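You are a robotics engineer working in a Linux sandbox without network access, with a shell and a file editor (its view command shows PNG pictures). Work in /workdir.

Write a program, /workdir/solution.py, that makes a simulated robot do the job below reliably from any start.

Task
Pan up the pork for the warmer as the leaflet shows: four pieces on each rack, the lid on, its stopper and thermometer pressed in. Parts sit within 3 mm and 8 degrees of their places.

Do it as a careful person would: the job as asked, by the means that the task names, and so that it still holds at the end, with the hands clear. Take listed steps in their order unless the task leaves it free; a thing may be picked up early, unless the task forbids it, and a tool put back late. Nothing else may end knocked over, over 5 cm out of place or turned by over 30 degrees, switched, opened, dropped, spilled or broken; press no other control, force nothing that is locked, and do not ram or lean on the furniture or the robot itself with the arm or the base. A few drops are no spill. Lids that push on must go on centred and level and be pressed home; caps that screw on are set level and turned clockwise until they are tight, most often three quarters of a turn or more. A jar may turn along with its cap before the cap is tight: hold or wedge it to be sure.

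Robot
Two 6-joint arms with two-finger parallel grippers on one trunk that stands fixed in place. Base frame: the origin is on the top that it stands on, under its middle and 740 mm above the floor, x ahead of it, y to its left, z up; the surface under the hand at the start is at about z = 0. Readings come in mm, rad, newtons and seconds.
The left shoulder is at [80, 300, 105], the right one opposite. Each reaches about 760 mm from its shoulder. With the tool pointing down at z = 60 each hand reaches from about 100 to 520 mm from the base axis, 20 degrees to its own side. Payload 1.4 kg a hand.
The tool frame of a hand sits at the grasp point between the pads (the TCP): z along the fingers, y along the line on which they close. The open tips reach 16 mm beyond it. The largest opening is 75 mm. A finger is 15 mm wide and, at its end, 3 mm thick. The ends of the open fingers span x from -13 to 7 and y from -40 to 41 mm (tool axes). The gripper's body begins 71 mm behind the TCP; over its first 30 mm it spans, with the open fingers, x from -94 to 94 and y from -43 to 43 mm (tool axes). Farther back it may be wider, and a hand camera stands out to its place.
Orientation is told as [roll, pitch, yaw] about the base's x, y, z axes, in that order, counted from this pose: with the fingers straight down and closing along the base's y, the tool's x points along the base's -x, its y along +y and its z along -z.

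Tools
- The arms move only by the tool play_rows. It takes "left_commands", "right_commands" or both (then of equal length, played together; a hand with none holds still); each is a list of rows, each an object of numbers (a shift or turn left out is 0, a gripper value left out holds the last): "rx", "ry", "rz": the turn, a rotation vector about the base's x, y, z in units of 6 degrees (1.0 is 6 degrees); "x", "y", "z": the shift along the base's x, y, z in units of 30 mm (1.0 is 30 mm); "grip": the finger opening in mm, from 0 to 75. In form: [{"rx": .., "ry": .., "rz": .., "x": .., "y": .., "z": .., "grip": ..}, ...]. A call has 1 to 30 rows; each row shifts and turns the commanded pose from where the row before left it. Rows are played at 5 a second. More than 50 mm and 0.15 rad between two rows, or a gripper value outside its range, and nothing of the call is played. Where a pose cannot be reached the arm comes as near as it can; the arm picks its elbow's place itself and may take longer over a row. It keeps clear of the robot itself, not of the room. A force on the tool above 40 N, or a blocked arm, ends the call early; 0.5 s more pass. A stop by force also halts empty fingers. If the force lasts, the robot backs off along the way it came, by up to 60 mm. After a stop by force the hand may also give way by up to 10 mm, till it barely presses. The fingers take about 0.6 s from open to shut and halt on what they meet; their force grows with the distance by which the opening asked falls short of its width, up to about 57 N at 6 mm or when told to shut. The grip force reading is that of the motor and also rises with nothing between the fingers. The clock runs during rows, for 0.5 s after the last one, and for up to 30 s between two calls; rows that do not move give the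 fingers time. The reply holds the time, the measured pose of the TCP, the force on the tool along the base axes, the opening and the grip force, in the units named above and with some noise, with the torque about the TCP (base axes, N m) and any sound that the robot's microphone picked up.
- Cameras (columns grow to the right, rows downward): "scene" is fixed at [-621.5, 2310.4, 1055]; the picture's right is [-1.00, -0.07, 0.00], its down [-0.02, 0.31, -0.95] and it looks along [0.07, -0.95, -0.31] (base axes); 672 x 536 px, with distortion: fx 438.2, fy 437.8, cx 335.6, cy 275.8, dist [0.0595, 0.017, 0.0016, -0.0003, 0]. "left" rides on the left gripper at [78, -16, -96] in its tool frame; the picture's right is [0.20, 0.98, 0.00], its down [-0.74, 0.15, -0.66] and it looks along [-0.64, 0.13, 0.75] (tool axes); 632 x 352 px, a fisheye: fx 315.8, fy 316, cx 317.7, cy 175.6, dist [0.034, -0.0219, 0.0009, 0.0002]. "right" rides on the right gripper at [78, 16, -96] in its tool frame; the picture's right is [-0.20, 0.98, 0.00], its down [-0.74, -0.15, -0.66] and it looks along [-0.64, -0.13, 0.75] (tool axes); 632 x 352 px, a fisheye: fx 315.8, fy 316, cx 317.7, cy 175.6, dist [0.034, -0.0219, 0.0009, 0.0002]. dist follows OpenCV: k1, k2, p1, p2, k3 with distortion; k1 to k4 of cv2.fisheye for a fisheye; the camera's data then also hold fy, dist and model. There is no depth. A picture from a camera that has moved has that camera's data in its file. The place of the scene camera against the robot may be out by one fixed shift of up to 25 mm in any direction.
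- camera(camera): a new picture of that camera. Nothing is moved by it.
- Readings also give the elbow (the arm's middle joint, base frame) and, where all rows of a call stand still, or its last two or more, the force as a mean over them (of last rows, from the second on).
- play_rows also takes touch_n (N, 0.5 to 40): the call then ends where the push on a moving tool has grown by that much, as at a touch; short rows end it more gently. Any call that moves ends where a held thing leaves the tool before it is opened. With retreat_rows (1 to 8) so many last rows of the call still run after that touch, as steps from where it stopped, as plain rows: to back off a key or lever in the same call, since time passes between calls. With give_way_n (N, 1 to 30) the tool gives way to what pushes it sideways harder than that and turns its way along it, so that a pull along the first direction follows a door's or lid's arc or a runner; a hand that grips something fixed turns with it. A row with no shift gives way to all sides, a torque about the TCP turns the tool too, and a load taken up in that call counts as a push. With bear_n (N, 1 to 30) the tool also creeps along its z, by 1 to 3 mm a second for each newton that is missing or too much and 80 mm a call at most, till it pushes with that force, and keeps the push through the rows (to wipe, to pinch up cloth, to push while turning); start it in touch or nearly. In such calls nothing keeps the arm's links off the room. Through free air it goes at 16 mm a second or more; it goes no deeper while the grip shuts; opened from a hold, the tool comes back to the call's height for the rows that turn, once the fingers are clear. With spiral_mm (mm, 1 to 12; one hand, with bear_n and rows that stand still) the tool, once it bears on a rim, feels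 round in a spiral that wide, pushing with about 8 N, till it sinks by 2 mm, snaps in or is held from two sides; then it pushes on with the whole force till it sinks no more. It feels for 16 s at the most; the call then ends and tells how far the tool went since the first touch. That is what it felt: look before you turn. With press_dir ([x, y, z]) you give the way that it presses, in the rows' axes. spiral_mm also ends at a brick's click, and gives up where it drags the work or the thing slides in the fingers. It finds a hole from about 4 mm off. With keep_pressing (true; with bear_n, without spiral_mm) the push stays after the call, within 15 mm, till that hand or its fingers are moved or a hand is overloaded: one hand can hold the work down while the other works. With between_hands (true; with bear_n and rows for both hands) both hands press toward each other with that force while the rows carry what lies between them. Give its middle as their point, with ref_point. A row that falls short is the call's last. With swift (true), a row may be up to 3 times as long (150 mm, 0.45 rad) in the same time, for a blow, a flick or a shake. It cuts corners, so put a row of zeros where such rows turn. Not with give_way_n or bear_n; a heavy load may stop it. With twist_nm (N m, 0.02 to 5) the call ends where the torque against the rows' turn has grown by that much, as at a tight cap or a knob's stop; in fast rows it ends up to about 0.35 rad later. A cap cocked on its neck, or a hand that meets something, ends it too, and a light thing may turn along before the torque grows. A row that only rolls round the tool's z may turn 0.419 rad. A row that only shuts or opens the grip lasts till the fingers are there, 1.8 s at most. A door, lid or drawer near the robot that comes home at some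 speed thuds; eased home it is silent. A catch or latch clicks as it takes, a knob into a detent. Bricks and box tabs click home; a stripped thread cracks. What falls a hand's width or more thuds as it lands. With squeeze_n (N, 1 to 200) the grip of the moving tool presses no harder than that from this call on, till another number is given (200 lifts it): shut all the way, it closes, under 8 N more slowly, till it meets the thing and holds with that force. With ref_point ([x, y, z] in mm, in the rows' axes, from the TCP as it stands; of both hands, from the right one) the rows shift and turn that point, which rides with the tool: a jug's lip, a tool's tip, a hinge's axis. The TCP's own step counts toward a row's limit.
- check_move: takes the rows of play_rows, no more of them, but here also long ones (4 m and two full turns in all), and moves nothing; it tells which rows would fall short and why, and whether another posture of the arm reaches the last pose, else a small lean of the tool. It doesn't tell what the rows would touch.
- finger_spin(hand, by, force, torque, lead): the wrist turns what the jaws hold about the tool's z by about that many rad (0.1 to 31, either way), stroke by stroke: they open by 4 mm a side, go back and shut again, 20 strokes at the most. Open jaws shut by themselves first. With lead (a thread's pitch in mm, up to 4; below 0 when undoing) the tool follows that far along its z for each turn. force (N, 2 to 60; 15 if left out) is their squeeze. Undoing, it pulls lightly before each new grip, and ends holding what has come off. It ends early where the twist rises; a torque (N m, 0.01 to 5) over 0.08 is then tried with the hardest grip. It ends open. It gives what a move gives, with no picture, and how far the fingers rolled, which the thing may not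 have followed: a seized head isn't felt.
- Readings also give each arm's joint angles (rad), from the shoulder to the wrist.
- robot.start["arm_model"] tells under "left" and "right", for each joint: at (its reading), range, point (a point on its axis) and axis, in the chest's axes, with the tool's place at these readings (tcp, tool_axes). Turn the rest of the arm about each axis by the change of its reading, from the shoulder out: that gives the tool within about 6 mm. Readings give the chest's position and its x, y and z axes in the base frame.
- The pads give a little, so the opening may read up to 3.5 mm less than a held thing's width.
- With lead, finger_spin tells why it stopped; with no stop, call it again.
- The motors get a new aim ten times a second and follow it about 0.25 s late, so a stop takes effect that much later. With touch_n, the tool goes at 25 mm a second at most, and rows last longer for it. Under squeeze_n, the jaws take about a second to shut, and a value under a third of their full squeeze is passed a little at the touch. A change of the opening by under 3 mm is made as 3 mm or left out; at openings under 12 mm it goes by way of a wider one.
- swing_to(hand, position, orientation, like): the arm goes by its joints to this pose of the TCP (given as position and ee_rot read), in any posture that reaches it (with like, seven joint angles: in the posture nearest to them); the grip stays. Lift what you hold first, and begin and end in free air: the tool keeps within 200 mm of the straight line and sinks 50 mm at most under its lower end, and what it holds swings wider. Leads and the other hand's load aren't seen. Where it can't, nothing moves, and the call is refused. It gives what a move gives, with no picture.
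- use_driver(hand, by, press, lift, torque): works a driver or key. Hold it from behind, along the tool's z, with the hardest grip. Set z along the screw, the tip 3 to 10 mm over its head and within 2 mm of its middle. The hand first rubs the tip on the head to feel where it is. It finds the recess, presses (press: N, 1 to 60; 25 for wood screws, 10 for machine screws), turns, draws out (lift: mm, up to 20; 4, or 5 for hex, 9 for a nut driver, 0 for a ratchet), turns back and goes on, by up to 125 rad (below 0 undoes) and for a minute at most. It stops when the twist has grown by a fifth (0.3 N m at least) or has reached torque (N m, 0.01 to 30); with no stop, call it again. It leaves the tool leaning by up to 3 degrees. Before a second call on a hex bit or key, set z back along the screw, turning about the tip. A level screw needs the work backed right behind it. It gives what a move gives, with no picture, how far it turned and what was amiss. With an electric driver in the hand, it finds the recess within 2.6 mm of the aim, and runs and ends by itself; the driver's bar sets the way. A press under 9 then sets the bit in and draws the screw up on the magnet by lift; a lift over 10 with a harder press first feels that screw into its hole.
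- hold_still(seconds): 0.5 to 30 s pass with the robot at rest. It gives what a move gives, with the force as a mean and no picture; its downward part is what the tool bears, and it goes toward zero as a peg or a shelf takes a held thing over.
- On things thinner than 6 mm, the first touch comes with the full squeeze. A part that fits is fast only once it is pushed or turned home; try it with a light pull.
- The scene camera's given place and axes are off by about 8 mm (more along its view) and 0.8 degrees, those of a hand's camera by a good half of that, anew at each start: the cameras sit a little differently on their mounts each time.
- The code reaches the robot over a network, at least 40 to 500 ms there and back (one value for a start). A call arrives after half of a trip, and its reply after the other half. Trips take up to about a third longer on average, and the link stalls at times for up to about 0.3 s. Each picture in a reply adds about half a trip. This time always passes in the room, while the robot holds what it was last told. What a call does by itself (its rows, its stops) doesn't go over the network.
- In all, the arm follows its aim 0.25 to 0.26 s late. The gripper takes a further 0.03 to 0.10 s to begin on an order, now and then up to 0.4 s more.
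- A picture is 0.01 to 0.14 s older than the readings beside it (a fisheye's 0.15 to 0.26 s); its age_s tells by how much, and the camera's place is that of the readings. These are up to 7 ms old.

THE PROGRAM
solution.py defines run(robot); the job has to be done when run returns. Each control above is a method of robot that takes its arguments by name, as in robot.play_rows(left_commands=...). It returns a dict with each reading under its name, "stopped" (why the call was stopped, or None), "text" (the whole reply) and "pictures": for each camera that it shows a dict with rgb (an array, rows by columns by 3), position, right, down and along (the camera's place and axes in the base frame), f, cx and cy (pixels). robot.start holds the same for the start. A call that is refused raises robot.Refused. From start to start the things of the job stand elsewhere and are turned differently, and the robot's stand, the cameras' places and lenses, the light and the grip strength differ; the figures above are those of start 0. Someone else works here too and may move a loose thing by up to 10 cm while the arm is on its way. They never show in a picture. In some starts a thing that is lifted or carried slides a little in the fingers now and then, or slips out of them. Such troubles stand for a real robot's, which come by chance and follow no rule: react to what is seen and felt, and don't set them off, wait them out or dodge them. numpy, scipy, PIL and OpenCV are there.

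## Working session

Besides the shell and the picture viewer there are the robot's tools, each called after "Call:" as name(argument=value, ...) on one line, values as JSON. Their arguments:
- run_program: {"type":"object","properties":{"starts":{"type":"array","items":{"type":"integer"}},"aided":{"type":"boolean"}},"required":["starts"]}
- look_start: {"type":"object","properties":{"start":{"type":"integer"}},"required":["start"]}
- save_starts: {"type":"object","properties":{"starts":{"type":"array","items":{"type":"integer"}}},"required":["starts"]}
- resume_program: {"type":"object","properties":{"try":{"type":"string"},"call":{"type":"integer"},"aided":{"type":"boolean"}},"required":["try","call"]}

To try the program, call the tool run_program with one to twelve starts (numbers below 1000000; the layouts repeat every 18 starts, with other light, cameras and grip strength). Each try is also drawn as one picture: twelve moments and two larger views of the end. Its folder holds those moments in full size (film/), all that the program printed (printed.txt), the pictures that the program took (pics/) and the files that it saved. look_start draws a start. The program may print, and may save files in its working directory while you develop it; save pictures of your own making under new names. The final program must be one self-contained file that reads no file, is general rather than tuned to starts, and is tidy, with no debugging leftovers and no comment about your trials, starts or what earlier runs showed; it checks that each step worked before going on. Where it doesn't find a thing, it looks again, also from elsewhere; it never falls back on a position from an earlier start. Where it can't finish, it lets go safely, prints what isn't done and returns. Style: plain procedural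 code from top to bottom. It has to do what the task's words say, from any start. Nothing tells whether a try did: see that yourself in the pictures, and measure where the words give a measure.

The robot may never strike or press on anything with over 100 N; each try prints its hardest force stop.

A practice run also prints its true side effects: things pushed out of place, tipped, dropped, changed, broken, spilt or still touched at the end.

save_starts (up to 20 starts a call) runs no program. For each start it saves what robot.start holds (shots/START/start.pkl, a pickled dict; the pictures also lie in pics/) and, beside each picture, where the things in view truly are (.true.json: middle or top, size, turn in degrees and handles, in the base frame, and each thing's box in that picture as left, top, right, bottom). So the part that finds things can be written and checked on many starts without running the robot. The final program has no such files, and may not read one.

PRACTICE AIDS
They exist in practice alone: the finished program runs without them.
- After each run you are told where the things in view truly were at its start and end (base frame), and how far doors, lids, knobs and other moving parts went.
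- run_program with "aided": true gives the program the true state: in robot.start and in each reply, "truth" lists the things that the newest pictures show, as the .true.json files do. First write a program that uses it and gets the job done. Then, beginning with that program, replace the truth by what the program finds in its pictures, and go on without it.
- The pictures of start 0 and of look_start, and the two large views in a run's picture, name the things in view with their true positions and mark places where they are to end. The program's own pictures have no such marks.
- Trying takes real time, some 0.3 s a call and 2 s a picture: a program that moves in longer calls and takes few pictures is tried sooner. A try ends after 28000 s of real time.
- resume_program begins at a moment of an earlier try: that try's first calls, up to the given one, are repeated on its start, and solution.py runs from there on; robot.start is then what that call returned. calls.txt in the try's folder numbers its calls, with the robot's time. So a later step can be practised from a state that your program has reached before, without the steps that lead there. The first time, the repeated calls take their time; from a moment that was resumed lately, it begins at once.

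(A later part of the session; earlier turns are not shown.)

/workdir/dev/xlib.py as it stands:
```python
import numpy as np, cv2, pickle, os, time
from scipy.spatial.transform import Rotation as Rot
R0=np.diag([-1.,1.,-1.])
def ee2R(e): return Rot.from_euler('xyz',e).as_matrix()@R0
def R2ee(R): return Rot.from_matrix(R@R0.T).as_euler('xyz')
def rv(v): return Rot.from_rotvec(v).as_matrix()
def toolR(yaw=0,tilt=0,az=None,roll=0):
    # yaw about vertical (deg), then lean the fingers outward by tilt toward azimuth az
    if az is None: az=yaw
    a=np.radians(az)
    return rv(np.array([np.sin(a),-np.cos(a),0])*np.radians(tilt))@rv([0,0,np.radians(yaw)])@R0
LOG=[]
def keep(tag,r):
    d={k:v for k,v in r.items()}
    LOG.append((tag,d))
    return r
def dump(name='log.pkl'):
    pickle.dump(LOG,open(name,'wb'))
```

```bash
cd /workdir; cat >> dev/xlib.py <<'E'
SIDE={'left':1.,'right':-1.}
QLO=np.array([-2.583,-1.536,0.035,-1.536,0.035,-2.059]);QHI=np.array([3.019,2.059,3.054,1.536,3.107,2.059])
L2=264.;L3=np.hypot(60,245);A3=np.arctan2(60,245)
def fk(h,q):
    s=SIDE[h]
    q=[q[i] for i in (0,1,3,4,5,6)] if len(q)==7 else q
    R=rv([0,0,-s*q[0]]);p=np.array([60,300*s,105.])+R@[20,0,0]
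    R=R@rv([0,q[1],0]);p=p+R@[0,0,264]
    R=R@rv([0,q[2],0]);p=p+R@[-60,0,245]
    R=R@rv([0,q[3],0]);p=p+R@[0,0,74]
    R=R@rv([-s*(q[4]-np.pi/2),0,0])
    R=R@rv([0,0,-s*q[5]])
    return p+R@[44,0,166.3],R
def ik(h,p,R):
    s=SIDE[h]
    W=np.array(p,float)-R@[44,0,166.3]-[60,300*s,105]
    az=np.arctan2(W[1],W[0]);Rl=rv([0,0,-az])@R
    z=Rl[:,2];th=np.arctan2(z[0],z[2])%(2*np.pi)
    ph=np.arcsin(np.clip(-z[1],-1,1))
    Rr=(rv([0,th,0])@rv([ph,0,0])).T@Rl
    ro=np.arctan2(Rr[1,0],Rr[0,0])
    u=np.hypot(W[0],W[1])-20-74*np.sin(th);v=W[2]-74*np.cos(th)
    c=(u*u+v*v-L2*L2-L3*L3)/(2*L2*L3)
    if abs(c)>1: return None
    e=np.arccos(c);q2=np.arctan2(u,v)-np.arctan2(L3*np.sin(e),L2+L3*np.cos(e));q3=e+A3
    return np.array([-s*az,q2,q3,th-q2-q3,np.pi/2-s*ph,-s*ro])
def margin(h,p,R):
    q=ik(h,p,R)
    if q is None: return -1
    return min((q-QLO).min(),(QHI-q).min(),q[2]-A3-0.15)
E
cat > dev/ws.py <<'E'
import sys;sys.path.insert(0,'dev')
from xlib import *
np.set_printoptions(precision=3,suppress=True,linewidth=200)
for s in(0,17):
    d=pickle.load(open(f'shots/{s}/start.pkl','rb'))
    for h in SIDE:
        p,R=fk(h,d[h+'_joint angles']);print(p,d[h+'_position'],R2ee(R),d[h+'_ee_rot'],ik(h,p,R))
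for roll in(0,90):
  print('roll',roll)
  rs=range(100,760,40)
  print('    ',' '.join('%8d'%r for r in rs))
  for z in range(400,0,-20):
    row=[]
    for r in rs:
        ok=[t for t in range(-60,120,1) if margin('left',(60+r,300,z),toolR(roll,t,0))>0.02]
        row.append('%4d:%3d'%(min(ok),max(ok)) if ok else '        ')
    print('%4d'%z,' '.join(row))
E
python3 dev/ws.py
```

```text
[396.689 296.948  99.116] [396.8, 296.9, 99.3] [-0.002  0.026  0.002] [-0.002, 0.026, 0.002] [0.007 0.45  1.379 1.339 1.569 0.009]
[ 400.059 -296.602  132.288] [400.2, -296.6, 132.6] [ 0.005 -0.025  0.002] [0.005, -0.026, 0.002] [0.007 0.419 1.283 1.415 1.566 0.005]
[397.584 296.531 110.521] [397.5, 296.3, 110.3] [-0.005  0.022  0.   ] [-0.005, 0.023, 0.0] [0.007 0.45  1.333 1.381 1.566 0.007]
[ 187.449 -627.893  117.462] [187.8, -627.7, 117.5] [-0.013  0.001 -0.004] [-0.012, 0.0, -0.003] [-1.086  0.37   1.415  1.346  1.578 -1.082]
roll 0
          100      140      180      220      260      300      340      380      420      460      500      540      580      620      660      700      740
 400            60: 69   56:119   53:119   51:119   50:119   51:119   53:119   57:119   62:119   67:119   72:119   78:119   85:119   94:119  106:119         
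 380            57: 69   52:119   49:119   47:119   46:119   47:119   49:119   53:119   58:119   63:119   68:119   74:119   81:119   90:119  101:119         
 360            53: 69   48:118   45:119   43:119   42:119   43:119   45:119   48:119   53:119   59:119   64:119   71:119   78:119   86:119   97:119         
 340            49: 69   44:111   41:119   39:119   38:119   39:119   41:119   44:119   49:119   55:119   61:119   67:119   74:119   82:119   93:119  114:119
 320            45: 69   40:106   36:119   35:119   34:119   35:119   37:119   40:119   45:119   51:119   57:119   64:119   71:119   79:119   89:119  106:119
 300   49: 50   41: 69   36:101   32:119   30:119   30:119   31:119   33:119   36:119   41:119   48:119   54:119   61:119   68:119   76:119   86:119  101:119
 280   45: 50   37: 69   31: 96   28:110   26:119   26:119   27:119   29:119   32:119   37:119   44:119   50:119   57:119   65:119   73:119   82:119   96:119
 260   41: 50   32: 69   26: 92   23:104   21:115   21:119   23:119   25:118   29:117   33:117   40:118   47:119   54:119   62:119   70:119   79:119   93:119
 240   36: 50   27: 69   21: 88   18: 99   17:110   17:113   19:116   21:115   25:114   30:114   37:116   44:117   51:119   59:119   67:119   77:119   89:119
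 220   31: 50   21: 69   16: 84   13: 95   12:106   13:108   15:113   17:112   21:111   26:112   34:113   41:115   48:118   56:119   64:119   74:119   86:119
 200   25: 50   15: 69   10: 80    7: 91    7:101    8:103   11:110   14:109   18:108   23:109   30:110   38:112   46:115   53:119   62:119   71:119   84:119
 180   18: 50    8: 69    3: 77    2: 87    2: 96    4: 98    7:106   10:105   15:105   20:106   27:108   35:110   43:113   51:117   59:119   69:119   81:119
 160    9: 50    0: 66   -3: 74   -4: 84   -3: 92    0: 94    3:101    7:102   11:103   17:104   24:105   32:108   40:111   49:115   57:119   67:119   79:119
 140   -2: 50   -9: 63  -10: 71  -10: 81   -8: 87   -5: 89   -1: 97    3: 99    8:100   14:101   22:103   30:105   38:109   46:113   55:118   65:119   77:119
 120  -15: 50  -18: 60  -18: 68  -16: 79  -13: 82   -9: 85   -5: 93    0: 96    5: 97   11: 98   19:100   28:103   36:106   44:111   53:116   63:119   75:119
 100  -29: 50  -28: 57  -25: 65  -21: 76  -17: 77  -13: 81   -8: 89   -3: 93    2: 94    9: 96   17: 98   25:101   34:104   42:109   51:115   61:119   74:119
  80  -43: 47  -37: 54  -32: 63  -27: 72  -22: 73  -17: 77  -12: 86   -6: 90   -1: 91    6: 93   14: 96   23: 99   32:102   41:107   50:113   60:119   72:119
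  60  -55: 44  -45: 52  -38: 61  -32: 66  -26: 68  -21: 73  -15: 83   -9: 86   -3: 88    4: 91   12: 93   21: 97   30:101   39:105   48:111   58:119   71:119
  40  -60: 41  -53: 50  -44: 59  -37: 61  -30: 64  -24: 70  -18: 81  -12: 83   -6: 86    2: 88   10: 91   20: 95   28: 99   37:104   47:110   57:119   70:119
  20  -60: 39  -59: 48  -49: 54  -41: 55  -34: 60  -28: 67  -21: 78  -15: 80   -8: 83    0: 86    9: 89   18: 93   27: 97   36:102   46:108   56:119   69:118
roll 90
          100      140      180      220      260      300      340      380      420      460      500      540      580      620      660      700      740
 400                     60:101   50:119   47:119   45:119   45:119   45:119   47:119   52:119   57:119   62:119   68:119   75:119   85:119   99:119         
 380                     55:101   46:119   43:119   41:119   41:119   42:119   44:119   47:119   53:119   58:119   65:119   72:119   81:119   93:119         
 360                     50:101   43:119   39:119   38:119   37:119   38:119   40:119   43:119   49:119   55:119   61:119   68:119   77:119   88:119         
 340                     46:101   39:119   36:119   34:119   34:119   34:119   36:119   39:119   45:119   51:119   57:119   65:119   73:119   84:119         
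 320                     41:101   35:119   32:119   30:119   30:119   31:119   33:119   36:119   41:119   47:119   54:119   61:119   70:119   80:119  102:112
 300                     37:101   31:114   28:117   26:119   26:118   27:117   29:117   32:118   37:119   44:119   51:119   58:119   66:119   77:119   94:116
 280                     32: 95   27:109   24:111   22:117   22:115   24:114   26:114   29:115   34:116   40:119   47:119   55:119   63:119   73:119   89:118
 260                     28: 91   22:104   20:105   19:112   19:112   20:111   22:111   25:112   30:114   37:116   44:119   52:119   60:119   70:119   85:119
 240                     23: 88   18:100   15:100   14:105   15:109   16:108   19:108   22:109   27:111   34:114   41:117   49:119   58:119   67:119   81:119
 220            28: 46   18: 86   13: 95   11: 95   10: 99   11:105   13:105   15:105   19:106   24:108   31:111   38:115   46:119   55:119   65:119   78:119
 200            20: 49   12: 83    8: 89    6: 91    6: 94    7:102    9:102   12:102   16:104   21:106   28:109   36:113   44:118   52:119   62:119   75:119
 180            13: 51    6: 81    3: 86    2: 86    2: 89    3: 99    6: 99    9: 99   13:101   18:103   25:106   33:110   41:115   50:119   60:119   73:119
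 160             6: 54    0: 78   -3: 82   -3: 82   -2: 84    0: 95    2: 95    6: 96   10: 98   15:101   22:104   30:108   39:113   48:119   58:119   71:118
 140   11:119   -2:104   -7: 75   -8: 78   -8: 77   -6: 80   -4: 91   -1: 92    3: 94    7: 96   13: 98   20:101   28:106   37:111   46:119   56:119   68:117
 120   -1:119  -11:104  -14: 71  -14: 73  -13: 72  -11: 76   -8: 86   -4: 89    0: 91    4: 93   10: 96   17: 99   26:103   34:109   44:118   54:119   67:116
 100  -14:119  -20:104  -21: 68  -20: 67  -18: 68  -15: 72  -11: 83   -8: 86   -3: 88    2: 90    8: 93   15: 97   24:101   33:107   42:116   52:119   65:114
  80  -28:119  -29:104  -28: 65  -25: 62  -22: 63  -19: 68  -15: 80  -11: 83   -6: 85   -1: 88    5: 91   13: 95   22: 99   31:105   40:114   50:119   64:112
  60  -41:119  -38:104  -34: 59  -31: 57  -27: 59  -23: 64  -18: 78  -14: 80   -9: 82   -3: 85    3: 89   11: 93   20: 98   29:104   39:113   49:119   62:111
  40  -53:119  -46:104  -41: 52  -36: 51  -31: 55  -26: 61  -21: 75  -16: 77  -11: 80   -5: 83    1: 87    9: 91   18: 96   28:102   37:111   48:119   61:108
  20  -60:119  -53:104  -46: 45  -40: 46  -35: 51  -30: 58  -24: 71  -19: 74  -13: 77   -7: 81   -1: 85    8: 89   17: 94   26:101   36:110   47:119   61:106
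```

```bash
cd /workdir; cat >> dev/xlib.py <<'E'
def camtool(h):
    s=SIDE[h]
    a=np.array([-0.6433,0.1306*s,0.7543]);r=np.array([0.2*s,0.98,0]);a/=np.linalg.norm(a);r-=a*(a@r);r/=np.linalg.norm(r)
    return np.array([78,-16*s,-96.]),np.stack([r,np.cross(a,r),a],1)
def viewpose(h,c,t,off=(0,-0.3),zmin=130):
    # camera at c, t seen in the direction off (rad) of the picture
    c=np.array(c,float);d=np.array(t,float)-c;d/=np.linalg.norm(d)
    pc,Rc=camtool(h);v=Rc@np.array([np.tan(off[0]),np.tan(off[1]),1]);v/=np.linalg.norm(v)
    Ra=Rot.align_vectors([d],[v])[0].as_matrix();best=None
    for a in np.radians(np.arange(0,360,5)):
        R=rv(d*a)@Ra;p=c-R@pc
        if p[2]<zmin: continue
        m=margin(h,p,R)
        if m>0.03:
            q=ik(h,p,R);sc=min(m,0.2)-0.05*abs(q[5])-0.05*abs(q[4]-1.57)
            if best is None or sc>best[0]: best=(sc,p,R)
    return best and best[1:]
def swing(robot,h,p,R):
    try:
        r=robot.swing_to(hand=h,position=list(map(float,p)),orientation=list(map(float,R2ee(R))))
    except robot.Refused as e:
        print('refused',p,e);return
    return keep('swing',r)
def view(robot,h,c,t,**k):
    v=viewpose(h,c,t,**k)
    if v is None: print('no view',c,t);return
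    t0=time.time()
    r=swing(robot,h,*v)
    if r is None: return
    t1=time.time()
    c=keep('cam',robot.camera(camera=h))
    print(np.round(v[0]),np.round(R2ee(v[1]),3),r[h+'_position'],r[h+'_ee_rot'],r[h+'_joint angles'],r['stopped'],r['clock'],'%.1f %.1f'%(t1-t0,time.time()-t1))
    return c
E
cat > dev/e1.py <<'E'
VIEWS=[('left',(400,600,330),(660,640,130),dict(off=(0,-0.2))),
('left',(480,520,330),(700,530,200),{}),
('left',(480,640,330),(700,640,200),{}),
('left',(480,720,330),(700,750,200),{}),
('left',(450,520,260),(620,530,70),{}),
('left',(450,640,260),(620,640,70),{}),
('left',(450,720,260),(620,750,70),{}),
('left',(300,560,280),(432,593,60),{}),
('left',(250,560,180),(432,593,60),dict(zmin=120)),
('left',(150,560,230),(205,690,10),{}),
('left',(150,560,150),(205,690,10),dict(zmin=70)),
('left',(250,266,350),(318,266,30),{}),
('left',(400,250,300),(534,250,90),{}),
('left',(400,180,230),(534,180,90),{}),
('right',(250,-100,350),(335,-96,0),{}),
('right',(450,-50,180),(612,28,15),dict(zmin=90)),
('right',(500,-180,160),(660,-154,15),dict(zmin=80)),
]
def run(robot):
    keep('start',robot.start)
    swing(robot,'left',(400,300,230),toolR(0,20))
    swing(robot,'right',(400,-300,230),toolR(0,20))
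    for h,c,t,k in VIEWS:
        if h=='right' and c[0]==250: swing(robot,'left',(300,500,250),toolR(30,30))
        c=view(robot,h,c,t,**k)
    print(c['text'])
    dump()
if __name__=='__main__':
    for h,c,t,k in VIEWS:
        v=viewpose(h,c,t,**k);print(v and (v[0].round(),ik(h,*v).round(2)))
E
cat dev/xlib.py dev/e1.py > solution.py; python3 solution.py
```

```text
(array([506., 597., 265.]), array([-0.43,  0.56,  0.8 ,  1.06,  1.84, -1.4 ]))
(array([593., 496., 284.]), array([-0.21,  0.65,  0.64,  1.  ,  1.81, -1.32]))
(array([589., 608., 279.]), array([-0.45,  0.66,  0.74,  0.79,  1.6 , -1.68]))
(array([589., 701., 272.]), array([-0.58,  0.82,  0.62,  0.65,  1.61, -1.9 ]))
(array([549., 501., 186.]), array([-0.25,  0.77,  0.62,  1.27,  1.78, -1.14]))
(array([544., 612., 183.]), array([-0.47,  0.79,  0.67,  1.1 ,  1.67, -1.56]))
(array([542., 703., 178.]), array([-0.59,  0.88,  0.63,  0.92,  1.71, -1.81]))
(array([388., 559., 191.]), array([-0.49,  0.39,  1.15,  1.31,  1.78, -1.12]))
(array([349., 611., 123.]), array([-1.14,  0.6 ,  1.28,  1.11,  0.65, -0.04]))
(array([173., 649., 146.]), array([-1.34,  0.4 ,  1.25,  1.33,  1.39, -0.01]))
(array([180., 664.,  88.]), array([-1.34,  0.26,  1.7 ,  0.82,  1.36, -0.02]))
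(array([247., 284., 227.]), array([-0.58, -0.75,  2.1 ,  1.43,  1.08,  1.85]))
(array([475., 282., 205.]), array([-0.2 ,  0.4 ,  1.15,  1.27,  1.11,  0.77]))
(array([507., 189., 166.]), array([0.21, 0.62, 0.84, 1.3 , 1.54, 0.25]))
(array([ 280., -133.,  233.]), array([ 0.29, -0.27,  1.77,  1.32,  1.22,  1.6 ]))
(array([554., -29., 115.]), array([0.36, 0.95, 0.59, 1.07, 1.2 , 0.56]))
(array([ 608., -188.,   97.]), array([0.07, 0.91, 0.72, 0.99, 1.23, 0.48]))
```

Call:
run_program(starts=[4], aided=true)

```text
start 4: the program ran to its end; ended at 37 s after 37 calls; force stops 0; side effects: none; picture: runs/003_start4/film.png
truly, at the start (base frame, mm): small roaster pan middle [318.0, 266.0, 30.0], turned -92.0 degrees; low pan rack middle [205.0, 690.0, 21.0], turned -110.0 degrees; tall pan rack middle [432.0, 593.0, 47.0], turned -82.0 degrees; pork piece middle [256.0, 10.0, 38.0], turned 9.0 degrees; pork piece middle [264.0, -65.0, 38.0], turned 2.0 degrees; pork piece middle [158.0, -42.0, 20.0], turned -90.0 degrees; pork piece middle [253.0, -211.0, 38.0], turned -179.0 degrees; pork piece middle [391.0, 25.0, 38.0], turned 3.0 degrees; pork piece middle [399.0, -51.0, 38.0], turned 10.0 degrees; pork piece middle [419.0, -156.0, 38.0], turned 151.0 degrees; pork piece middle [385.0, -306.0, 20.0], turned -8.0 degrees; domed pan lid middle [534.0, 250.0, 57.0], turned -93.0 degrees; vent stopper middle [612.0, 28.0, 15.0], turned -97.0 degrees; pan thermometer middle [660.0, -154.0, 19.0], turned -102.0 degrees; cooling grate middle [335.0, -96.0, 9.0], turned -84.0 degrees; leaflet middle [661.0, 640.0, 133.0], turned -90.0 degrees
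truly, at the end (base frame, mm): small roaster pan middle [318.0, 266.0, 30.0], turned -92.0 degrees; low pan rack middle [205.0, 690.0, 21.0], turned -110.0 degrees; tall pan rack middle [432.0, 593.0, 47.0], turned -82.0 degrees; pork piece middle [256.0, 10.0, 38.0], turned 9.0 degrees; pork piece middle [264.0, -65.0, 38.0], turned 2.0 degrees; pork piece middle [253.0, -211.0, 38.0], turned -179.0 degrees; pork piece middle [391.0, 25.0, 38.0], turned 3.0 degrees; pork piece middle [399.0, -51.0, 38.0], turned 10.0 degrees; pork piece middle [419.0, -156.0, 38.0], turned 151.0 degrees; pork piece middle [385.0, -306.0, 20.0], turned -8.0 degrees; domed pan lid middle [534.0, 250.0, 57.0], turned -93.0 degrees; vent stopper middle [612.0, 28.0, 15.0], turned -97.0 degrees; pan thermometer middle [660.0, -154.0, 19.0], turned -102.0 degrees; cooling grate middle [335.0, -96.0, 9.0], turned -84.0 degrees; leaflet middle [661.0, 640.0, 133.0], turned -90.0 degrees
.429, 0.548, 0.0, 0.82, 1.051, 1.833, -1.403] None 3.9 3.2 2.9
[593. 496. 284.] [ 0.877 -0.036 -1.023] [592.5, 492.6, 285.3] [0.873, -0.03, -1.03] [-0.204, 0.656, 0.0, 0.623, 1.014, 1.808, -1.328] None 5.6 2.8 2.3
[589. 608. 279.] [ 0.946  0.104 -1.158] [585.1, 612.5, 282.6] [0.951, 0.103, -1.141] [-0.454, 0.66, 0.0, 0.731, 0.796, 1.611, -1.669] None 7.3 2.9 1.8
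[589. 701. 272.] [ 1.026  0.305 -1.133] [587.3, 700.0, 269.8] [1.016, 0.302, -1.136] [-0.578, 0.812, 0.0, 0.632, 0.656, 1.604, -1.902] None 9.0 2.6 1.7
[549. 501. 186.] [ 0.522 -0.02  -0.848] [552.0, 495.1, 184.8] [0.52, -0.028, -0.866] [-0.239, 0.764, 0.0, 0.639, 1.257, 1.775, -1.147] None 10.8 2.8 2.6
[544. 612. 183.] [ 0.588  0.077 -1.036] [540.7, 614.7, 189.0] [0.598, 0.077, -1.023] [-0.473, 0.778, 0.0, 0.663, 1.107, 1.677, -1.552] None 12.5 2.1 2.0
[542. 703. 178.] [ 0.681  0.262 -1.075] [540.8, 701.9, 177.8] [0.677, 0.255, -1.079] [-0.593, 0.88, 0.0, 0.628, 0.929, 1.703, -1.81] None 14.2 2.3 1.7
[388. 559. 191.] [ 0.351  0.051 -0.59 ] [388.9, 558.1, 192.6] [0.351, 0.044, -0.595] [-0.494, 0.391, 0.0, 1.145, 1.311, 1.766, -1.126] None 16.1 3.1 2.4
[349. 611. 123.] [-0.913 -0.175  1.114] [347.1, 614.2, 124.6] [-0.913, -0.192, 1.124] [-1.143, 0.593, 0.0, 1.29, 1.093, 0.654, -0.031] None 18.1 2.4 2.0
[173. 649. 146.] [-0.182 -0.155  1.332] [173.3, 649.5, 143.4] [-0.183, -0.152, 1.334] [-1.34, 0.408, 0.0, 1.253, 1.33, 1.386, -0.005] None 19.9 3.1 2.9
[180. 664.  88.] [-0.205 -0.374  1.323] [179.1, 665.7, 87.0] [-0.197, -0.368, 1.325] [-1.34, 0.269, 0.0, 1.684, 0.826, 1.368, -0.016] None 21.8 2.9 2.7
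[247. 284. 227.] [-0.263  0.548  2.262] [248.8, 285.9, 228.3] [-0.26, 0.548, 2.278] [-0.579, -0.749, 0.0, 2.096, 1.426, 1.086, 1.864] None 24.1 4.0 2.0
[475. 282. 205.] [-0.553  0.061  0.874] [472.2, 281.4, 203.3] [-0.55, 0.073, 0.873] [-0.204, 0.394, 0.0, 1.162, 1.271, 1.105, 0.764] None 26.5 4.4 1.9
[507. 189. 166.] [-0.13  -0.355  0.056] [503.0, 185.6, 165.3] [-0.136, -0.345, 0.051] [0.213, 0.618, 0.0, 0.853, 1.304, 1.527, 0.25] None 28.4 2.4 1.8
[ 280. -133.  233.] [ 0.334  0.341 -1.198] [281.2, -134.0, 232.5] [0.325, 0.34, -1.208] [0.281, -0.267, 0.0, 1.768, 1.325, 1.222, 1.6] None 32.1 2.8 2.6
[554. -29. 115.] [ 0.58  -0.266 -0.182] [555.7, -31.0, 114.1] [0.583, -0.277, -0.184] [0.353, 0.932, 0.0, 0.635, 1.035, 1.208, 0.555] None 34.5 4.1 1.7
[ 608. -188.   97.] [ 0.537 -0.31  -0.403] [608.3, -197.8, 92.0] [0.531, -0.3, -0.419] [0.051, 0.918, 0.0, 0.73, 0.99, 1.229, 0.476] None 36.2 2.7 1.9
taken
```

```bash
cd /workdir; ls runs/003_start4 runs/003_start4/pics; cat > dev/m.py <<'E'
import cv2,sys,numpy as np
# usage: m.py out cols scale files...
out,cols,sc=sys.argv[1],int(sys.argv[2]),float(sys.argv[3])
ims=[]
for f in sys.argv[4:]:
    im=cv2.imread(f)
    im=cv2.resize(im,None,fx=sc,fy=sc,interpolation=cv2.INTER_CUBIC if sc>1 else cv2.INTER_AREA)
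    cv2.putText(im,f.split('/')[-1][:-4],(5,18),0,0.6,(0,255,255),1);ims.append(im)
H=max(i.shape[0] for i in ims);W=max(i.shape[1] for i in ims)
ims=[cv2.copyMakeBorder(i,0,H-i.shape[0],0,W-i.shape[1],0) for i in ims]
while len(ims)%cols: ims.append(np.zeros_like(ims[0]))
cv2.imwrite(out,np.vstack([np.hstack(ims[i:i+cols]) for i in range(0,len(ims),cols)]),[cv2.IMWRITE_JPEG_QUALITY,92])
E
python3 dev/m.py v/a.jpg 3 1 $(ls runs/003_start4/pics/*.png | tail -17 | head -9);python3 dev/m.py v/b.jpg 3 1 $(ls runs/003_start4/pics/*.png | tail -8)
```

```text
runs/003_start4:
calls.txt
film
film.png
log.pkl
pics
printed.txt
solution.py

runs/003_start4/pics:
000_left.json
000_left.png
000_right.json
000_right.png
000_scene.json
000_scene.png
004_left.json
004_left.png
007_left.json
007_left.png
009_left.json
009_left.png
011_left.json
011_left.png
014_left.json
014_left.png
016_left.json
016_left.png
018_left.json
018_left.png
021_left.json
021_left.png
023_left.json
023_left.png
025_left.json
025_left.png
028_left.json
028_left.png
030_left.json
030_left.png
032_left.json
032_left.png
035_left.json
035_left.png
039_right.json
039_right.png
041_right.json
041_right.png
043_right.json
043_right.png
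```

View /workdir/v/a.jpg

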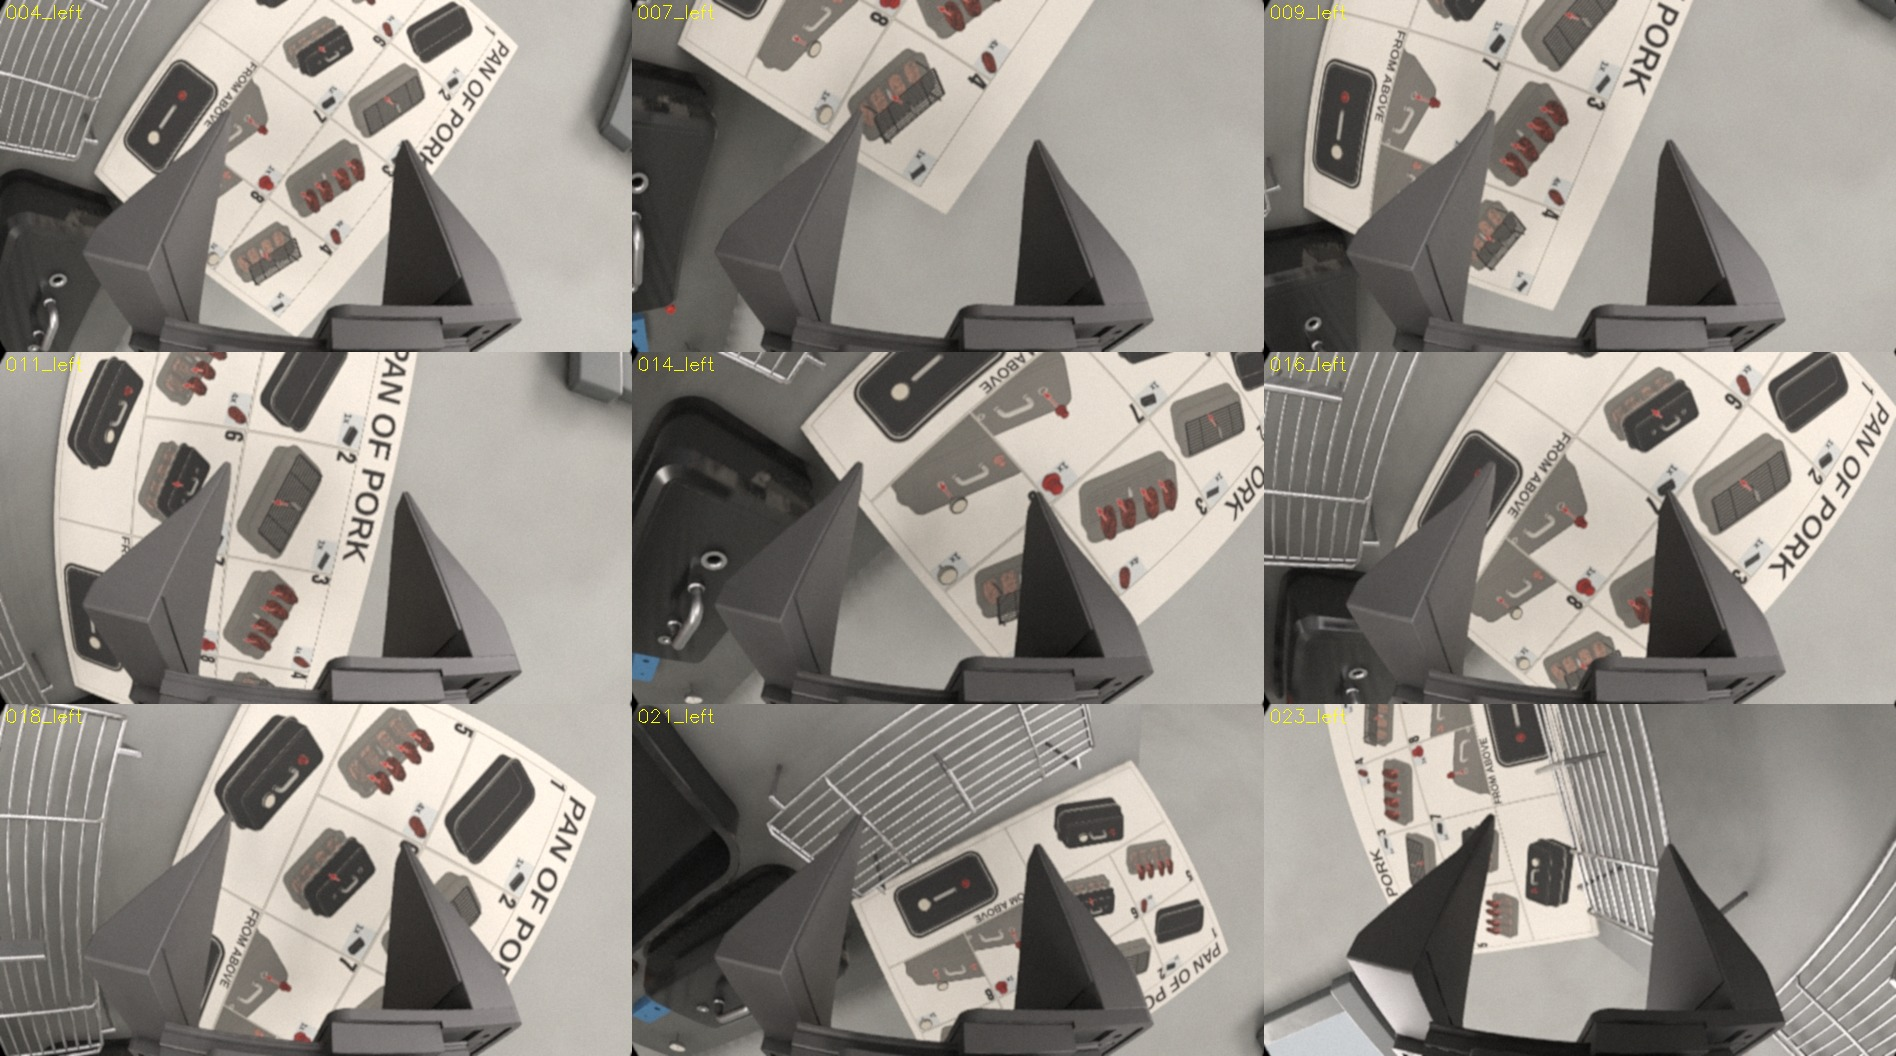

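View /workdir/v/b.jpg

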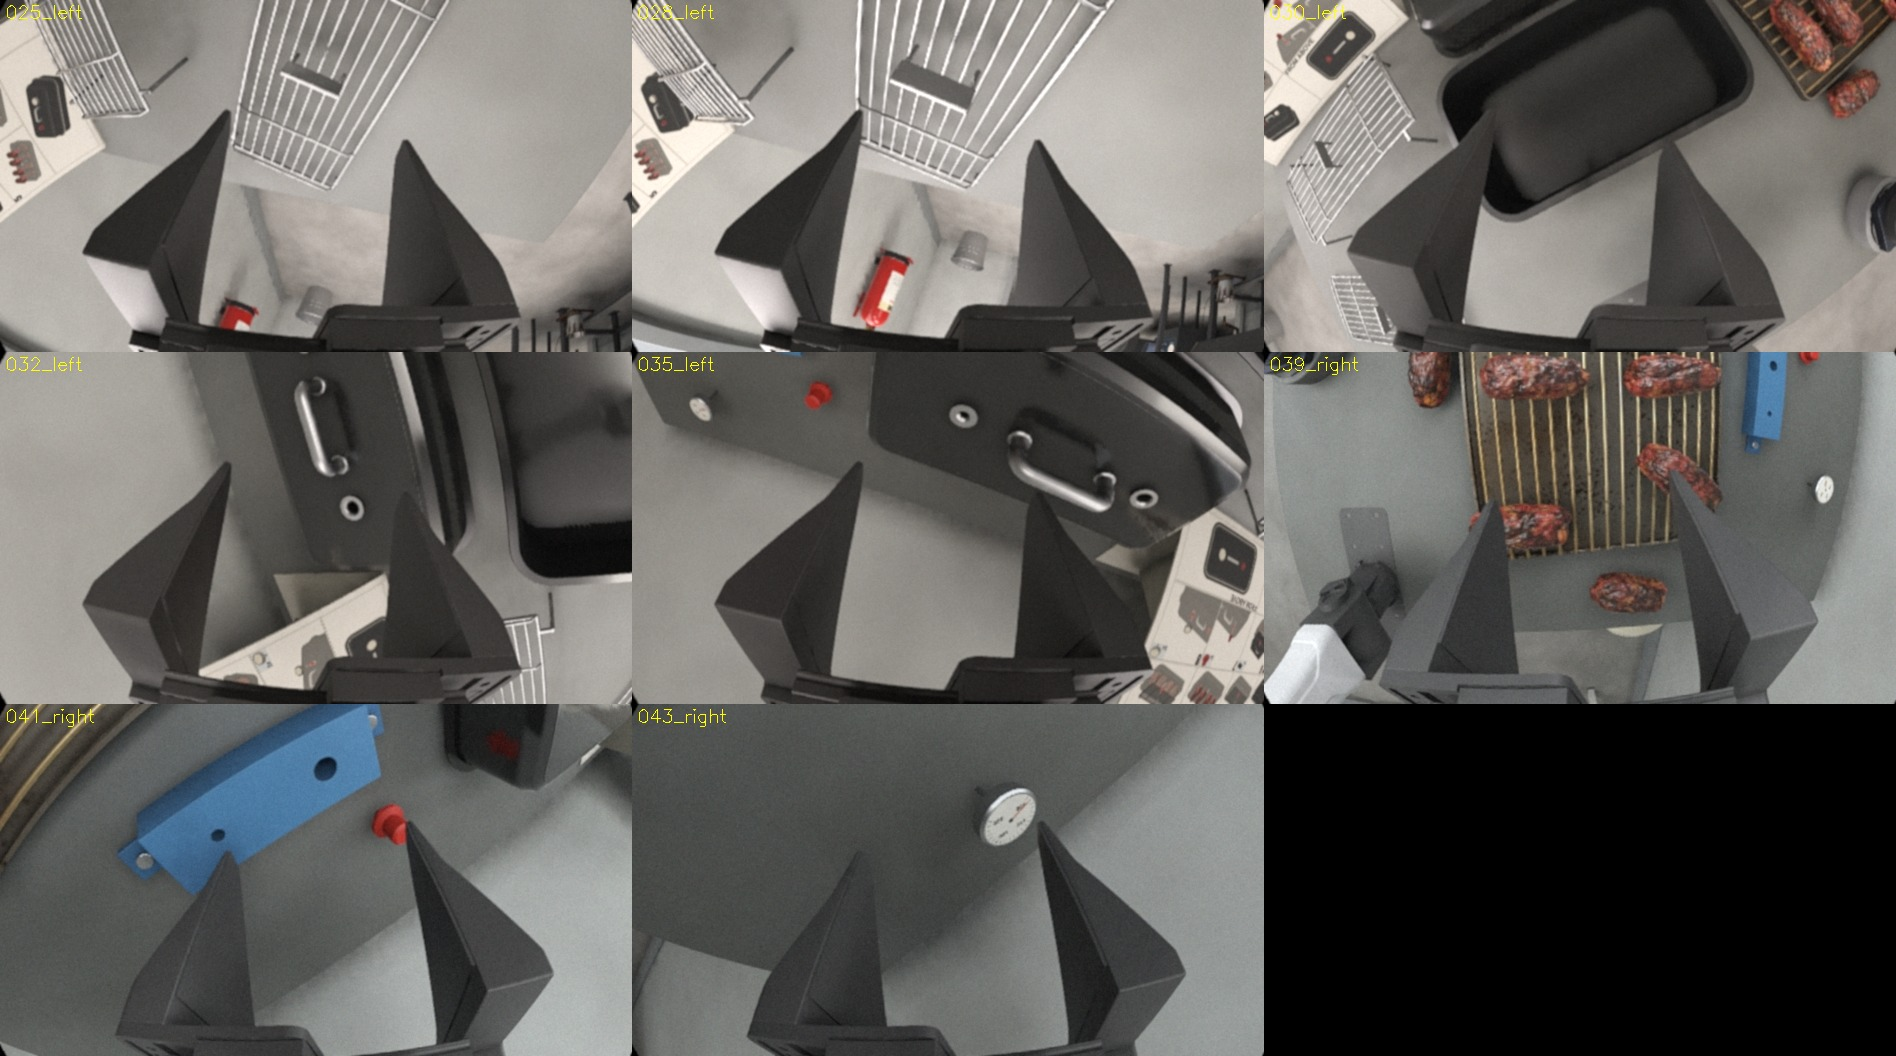

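```bash
cd /workdir; cat > dev/cam.py <<'E'
import numpy as np,cv2,json,pickle
def proj(p,X,R=None,t=None):
    if R is None: R=np.stack([p['right'],p['down'],p['along']],1);t=np.array(p['position'])
    c=(np.asarray(X,float)-t)@R
    r=np.hypot(c[...,0],c[...,1]);th=np.arctan2(r,c[...,2]);k=p['dist'];t2=th*th
    d=th*(1+t2*(k[0]+t2*(k[1]+t2*(k[2]+t2*k[3]))))/np.maximum(r,1e-9)
    return np.stack([p['cx']+p['f']*d*c[...,0],p['cy']+p['fy']*d*c[...,1]],-1)
def load(f):
    p=json.load(open(f+'.json'));p['bgr']=cv2.imread(f+'.png');return p
E
cat > dev/leaf.py <<'E'
import sys;sys.path.insert(0,'dev')
from cam import *
def rect(n,v0,v1,u0,u1,s=3):
    p=load(f'runs/003_start4/pics/{n}_left')
    u,v=np.meshgrid(np.arange(u0,u1,1/s),np.arange(v0,v1,1/s))
    up=np.array([193,0,265.]);up/=np.linalg.norm(up)
    X=np.array([661,640,133])+u[...,None]*np.array([0,-1,0])-v[...,None]*up
    m=proj(p,X).astype(np.float32)
    return cv2.remap(p['bgr'],m,None,cv2.INTER_LANCZOS4)
cv2.imwrite('v/a.jpg',np.vstack([np.hstack([rect(n,-190,190,-240,240,2) for n in r]) for r in(('004','014'),('018','016'))]))
cv2.imwrite('v/b.jpg',np.vstack([np.hstack([rect('011',-170,-20,-150,90,4),rect('009',-170,-20,-50,190,4)]),np.hstack([rect('007',-170,-20,0,240,4),rect('018',-60,90,-240,0,4)])]))
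E
python3 dev/leaf.py
```

```text
(no output)
```

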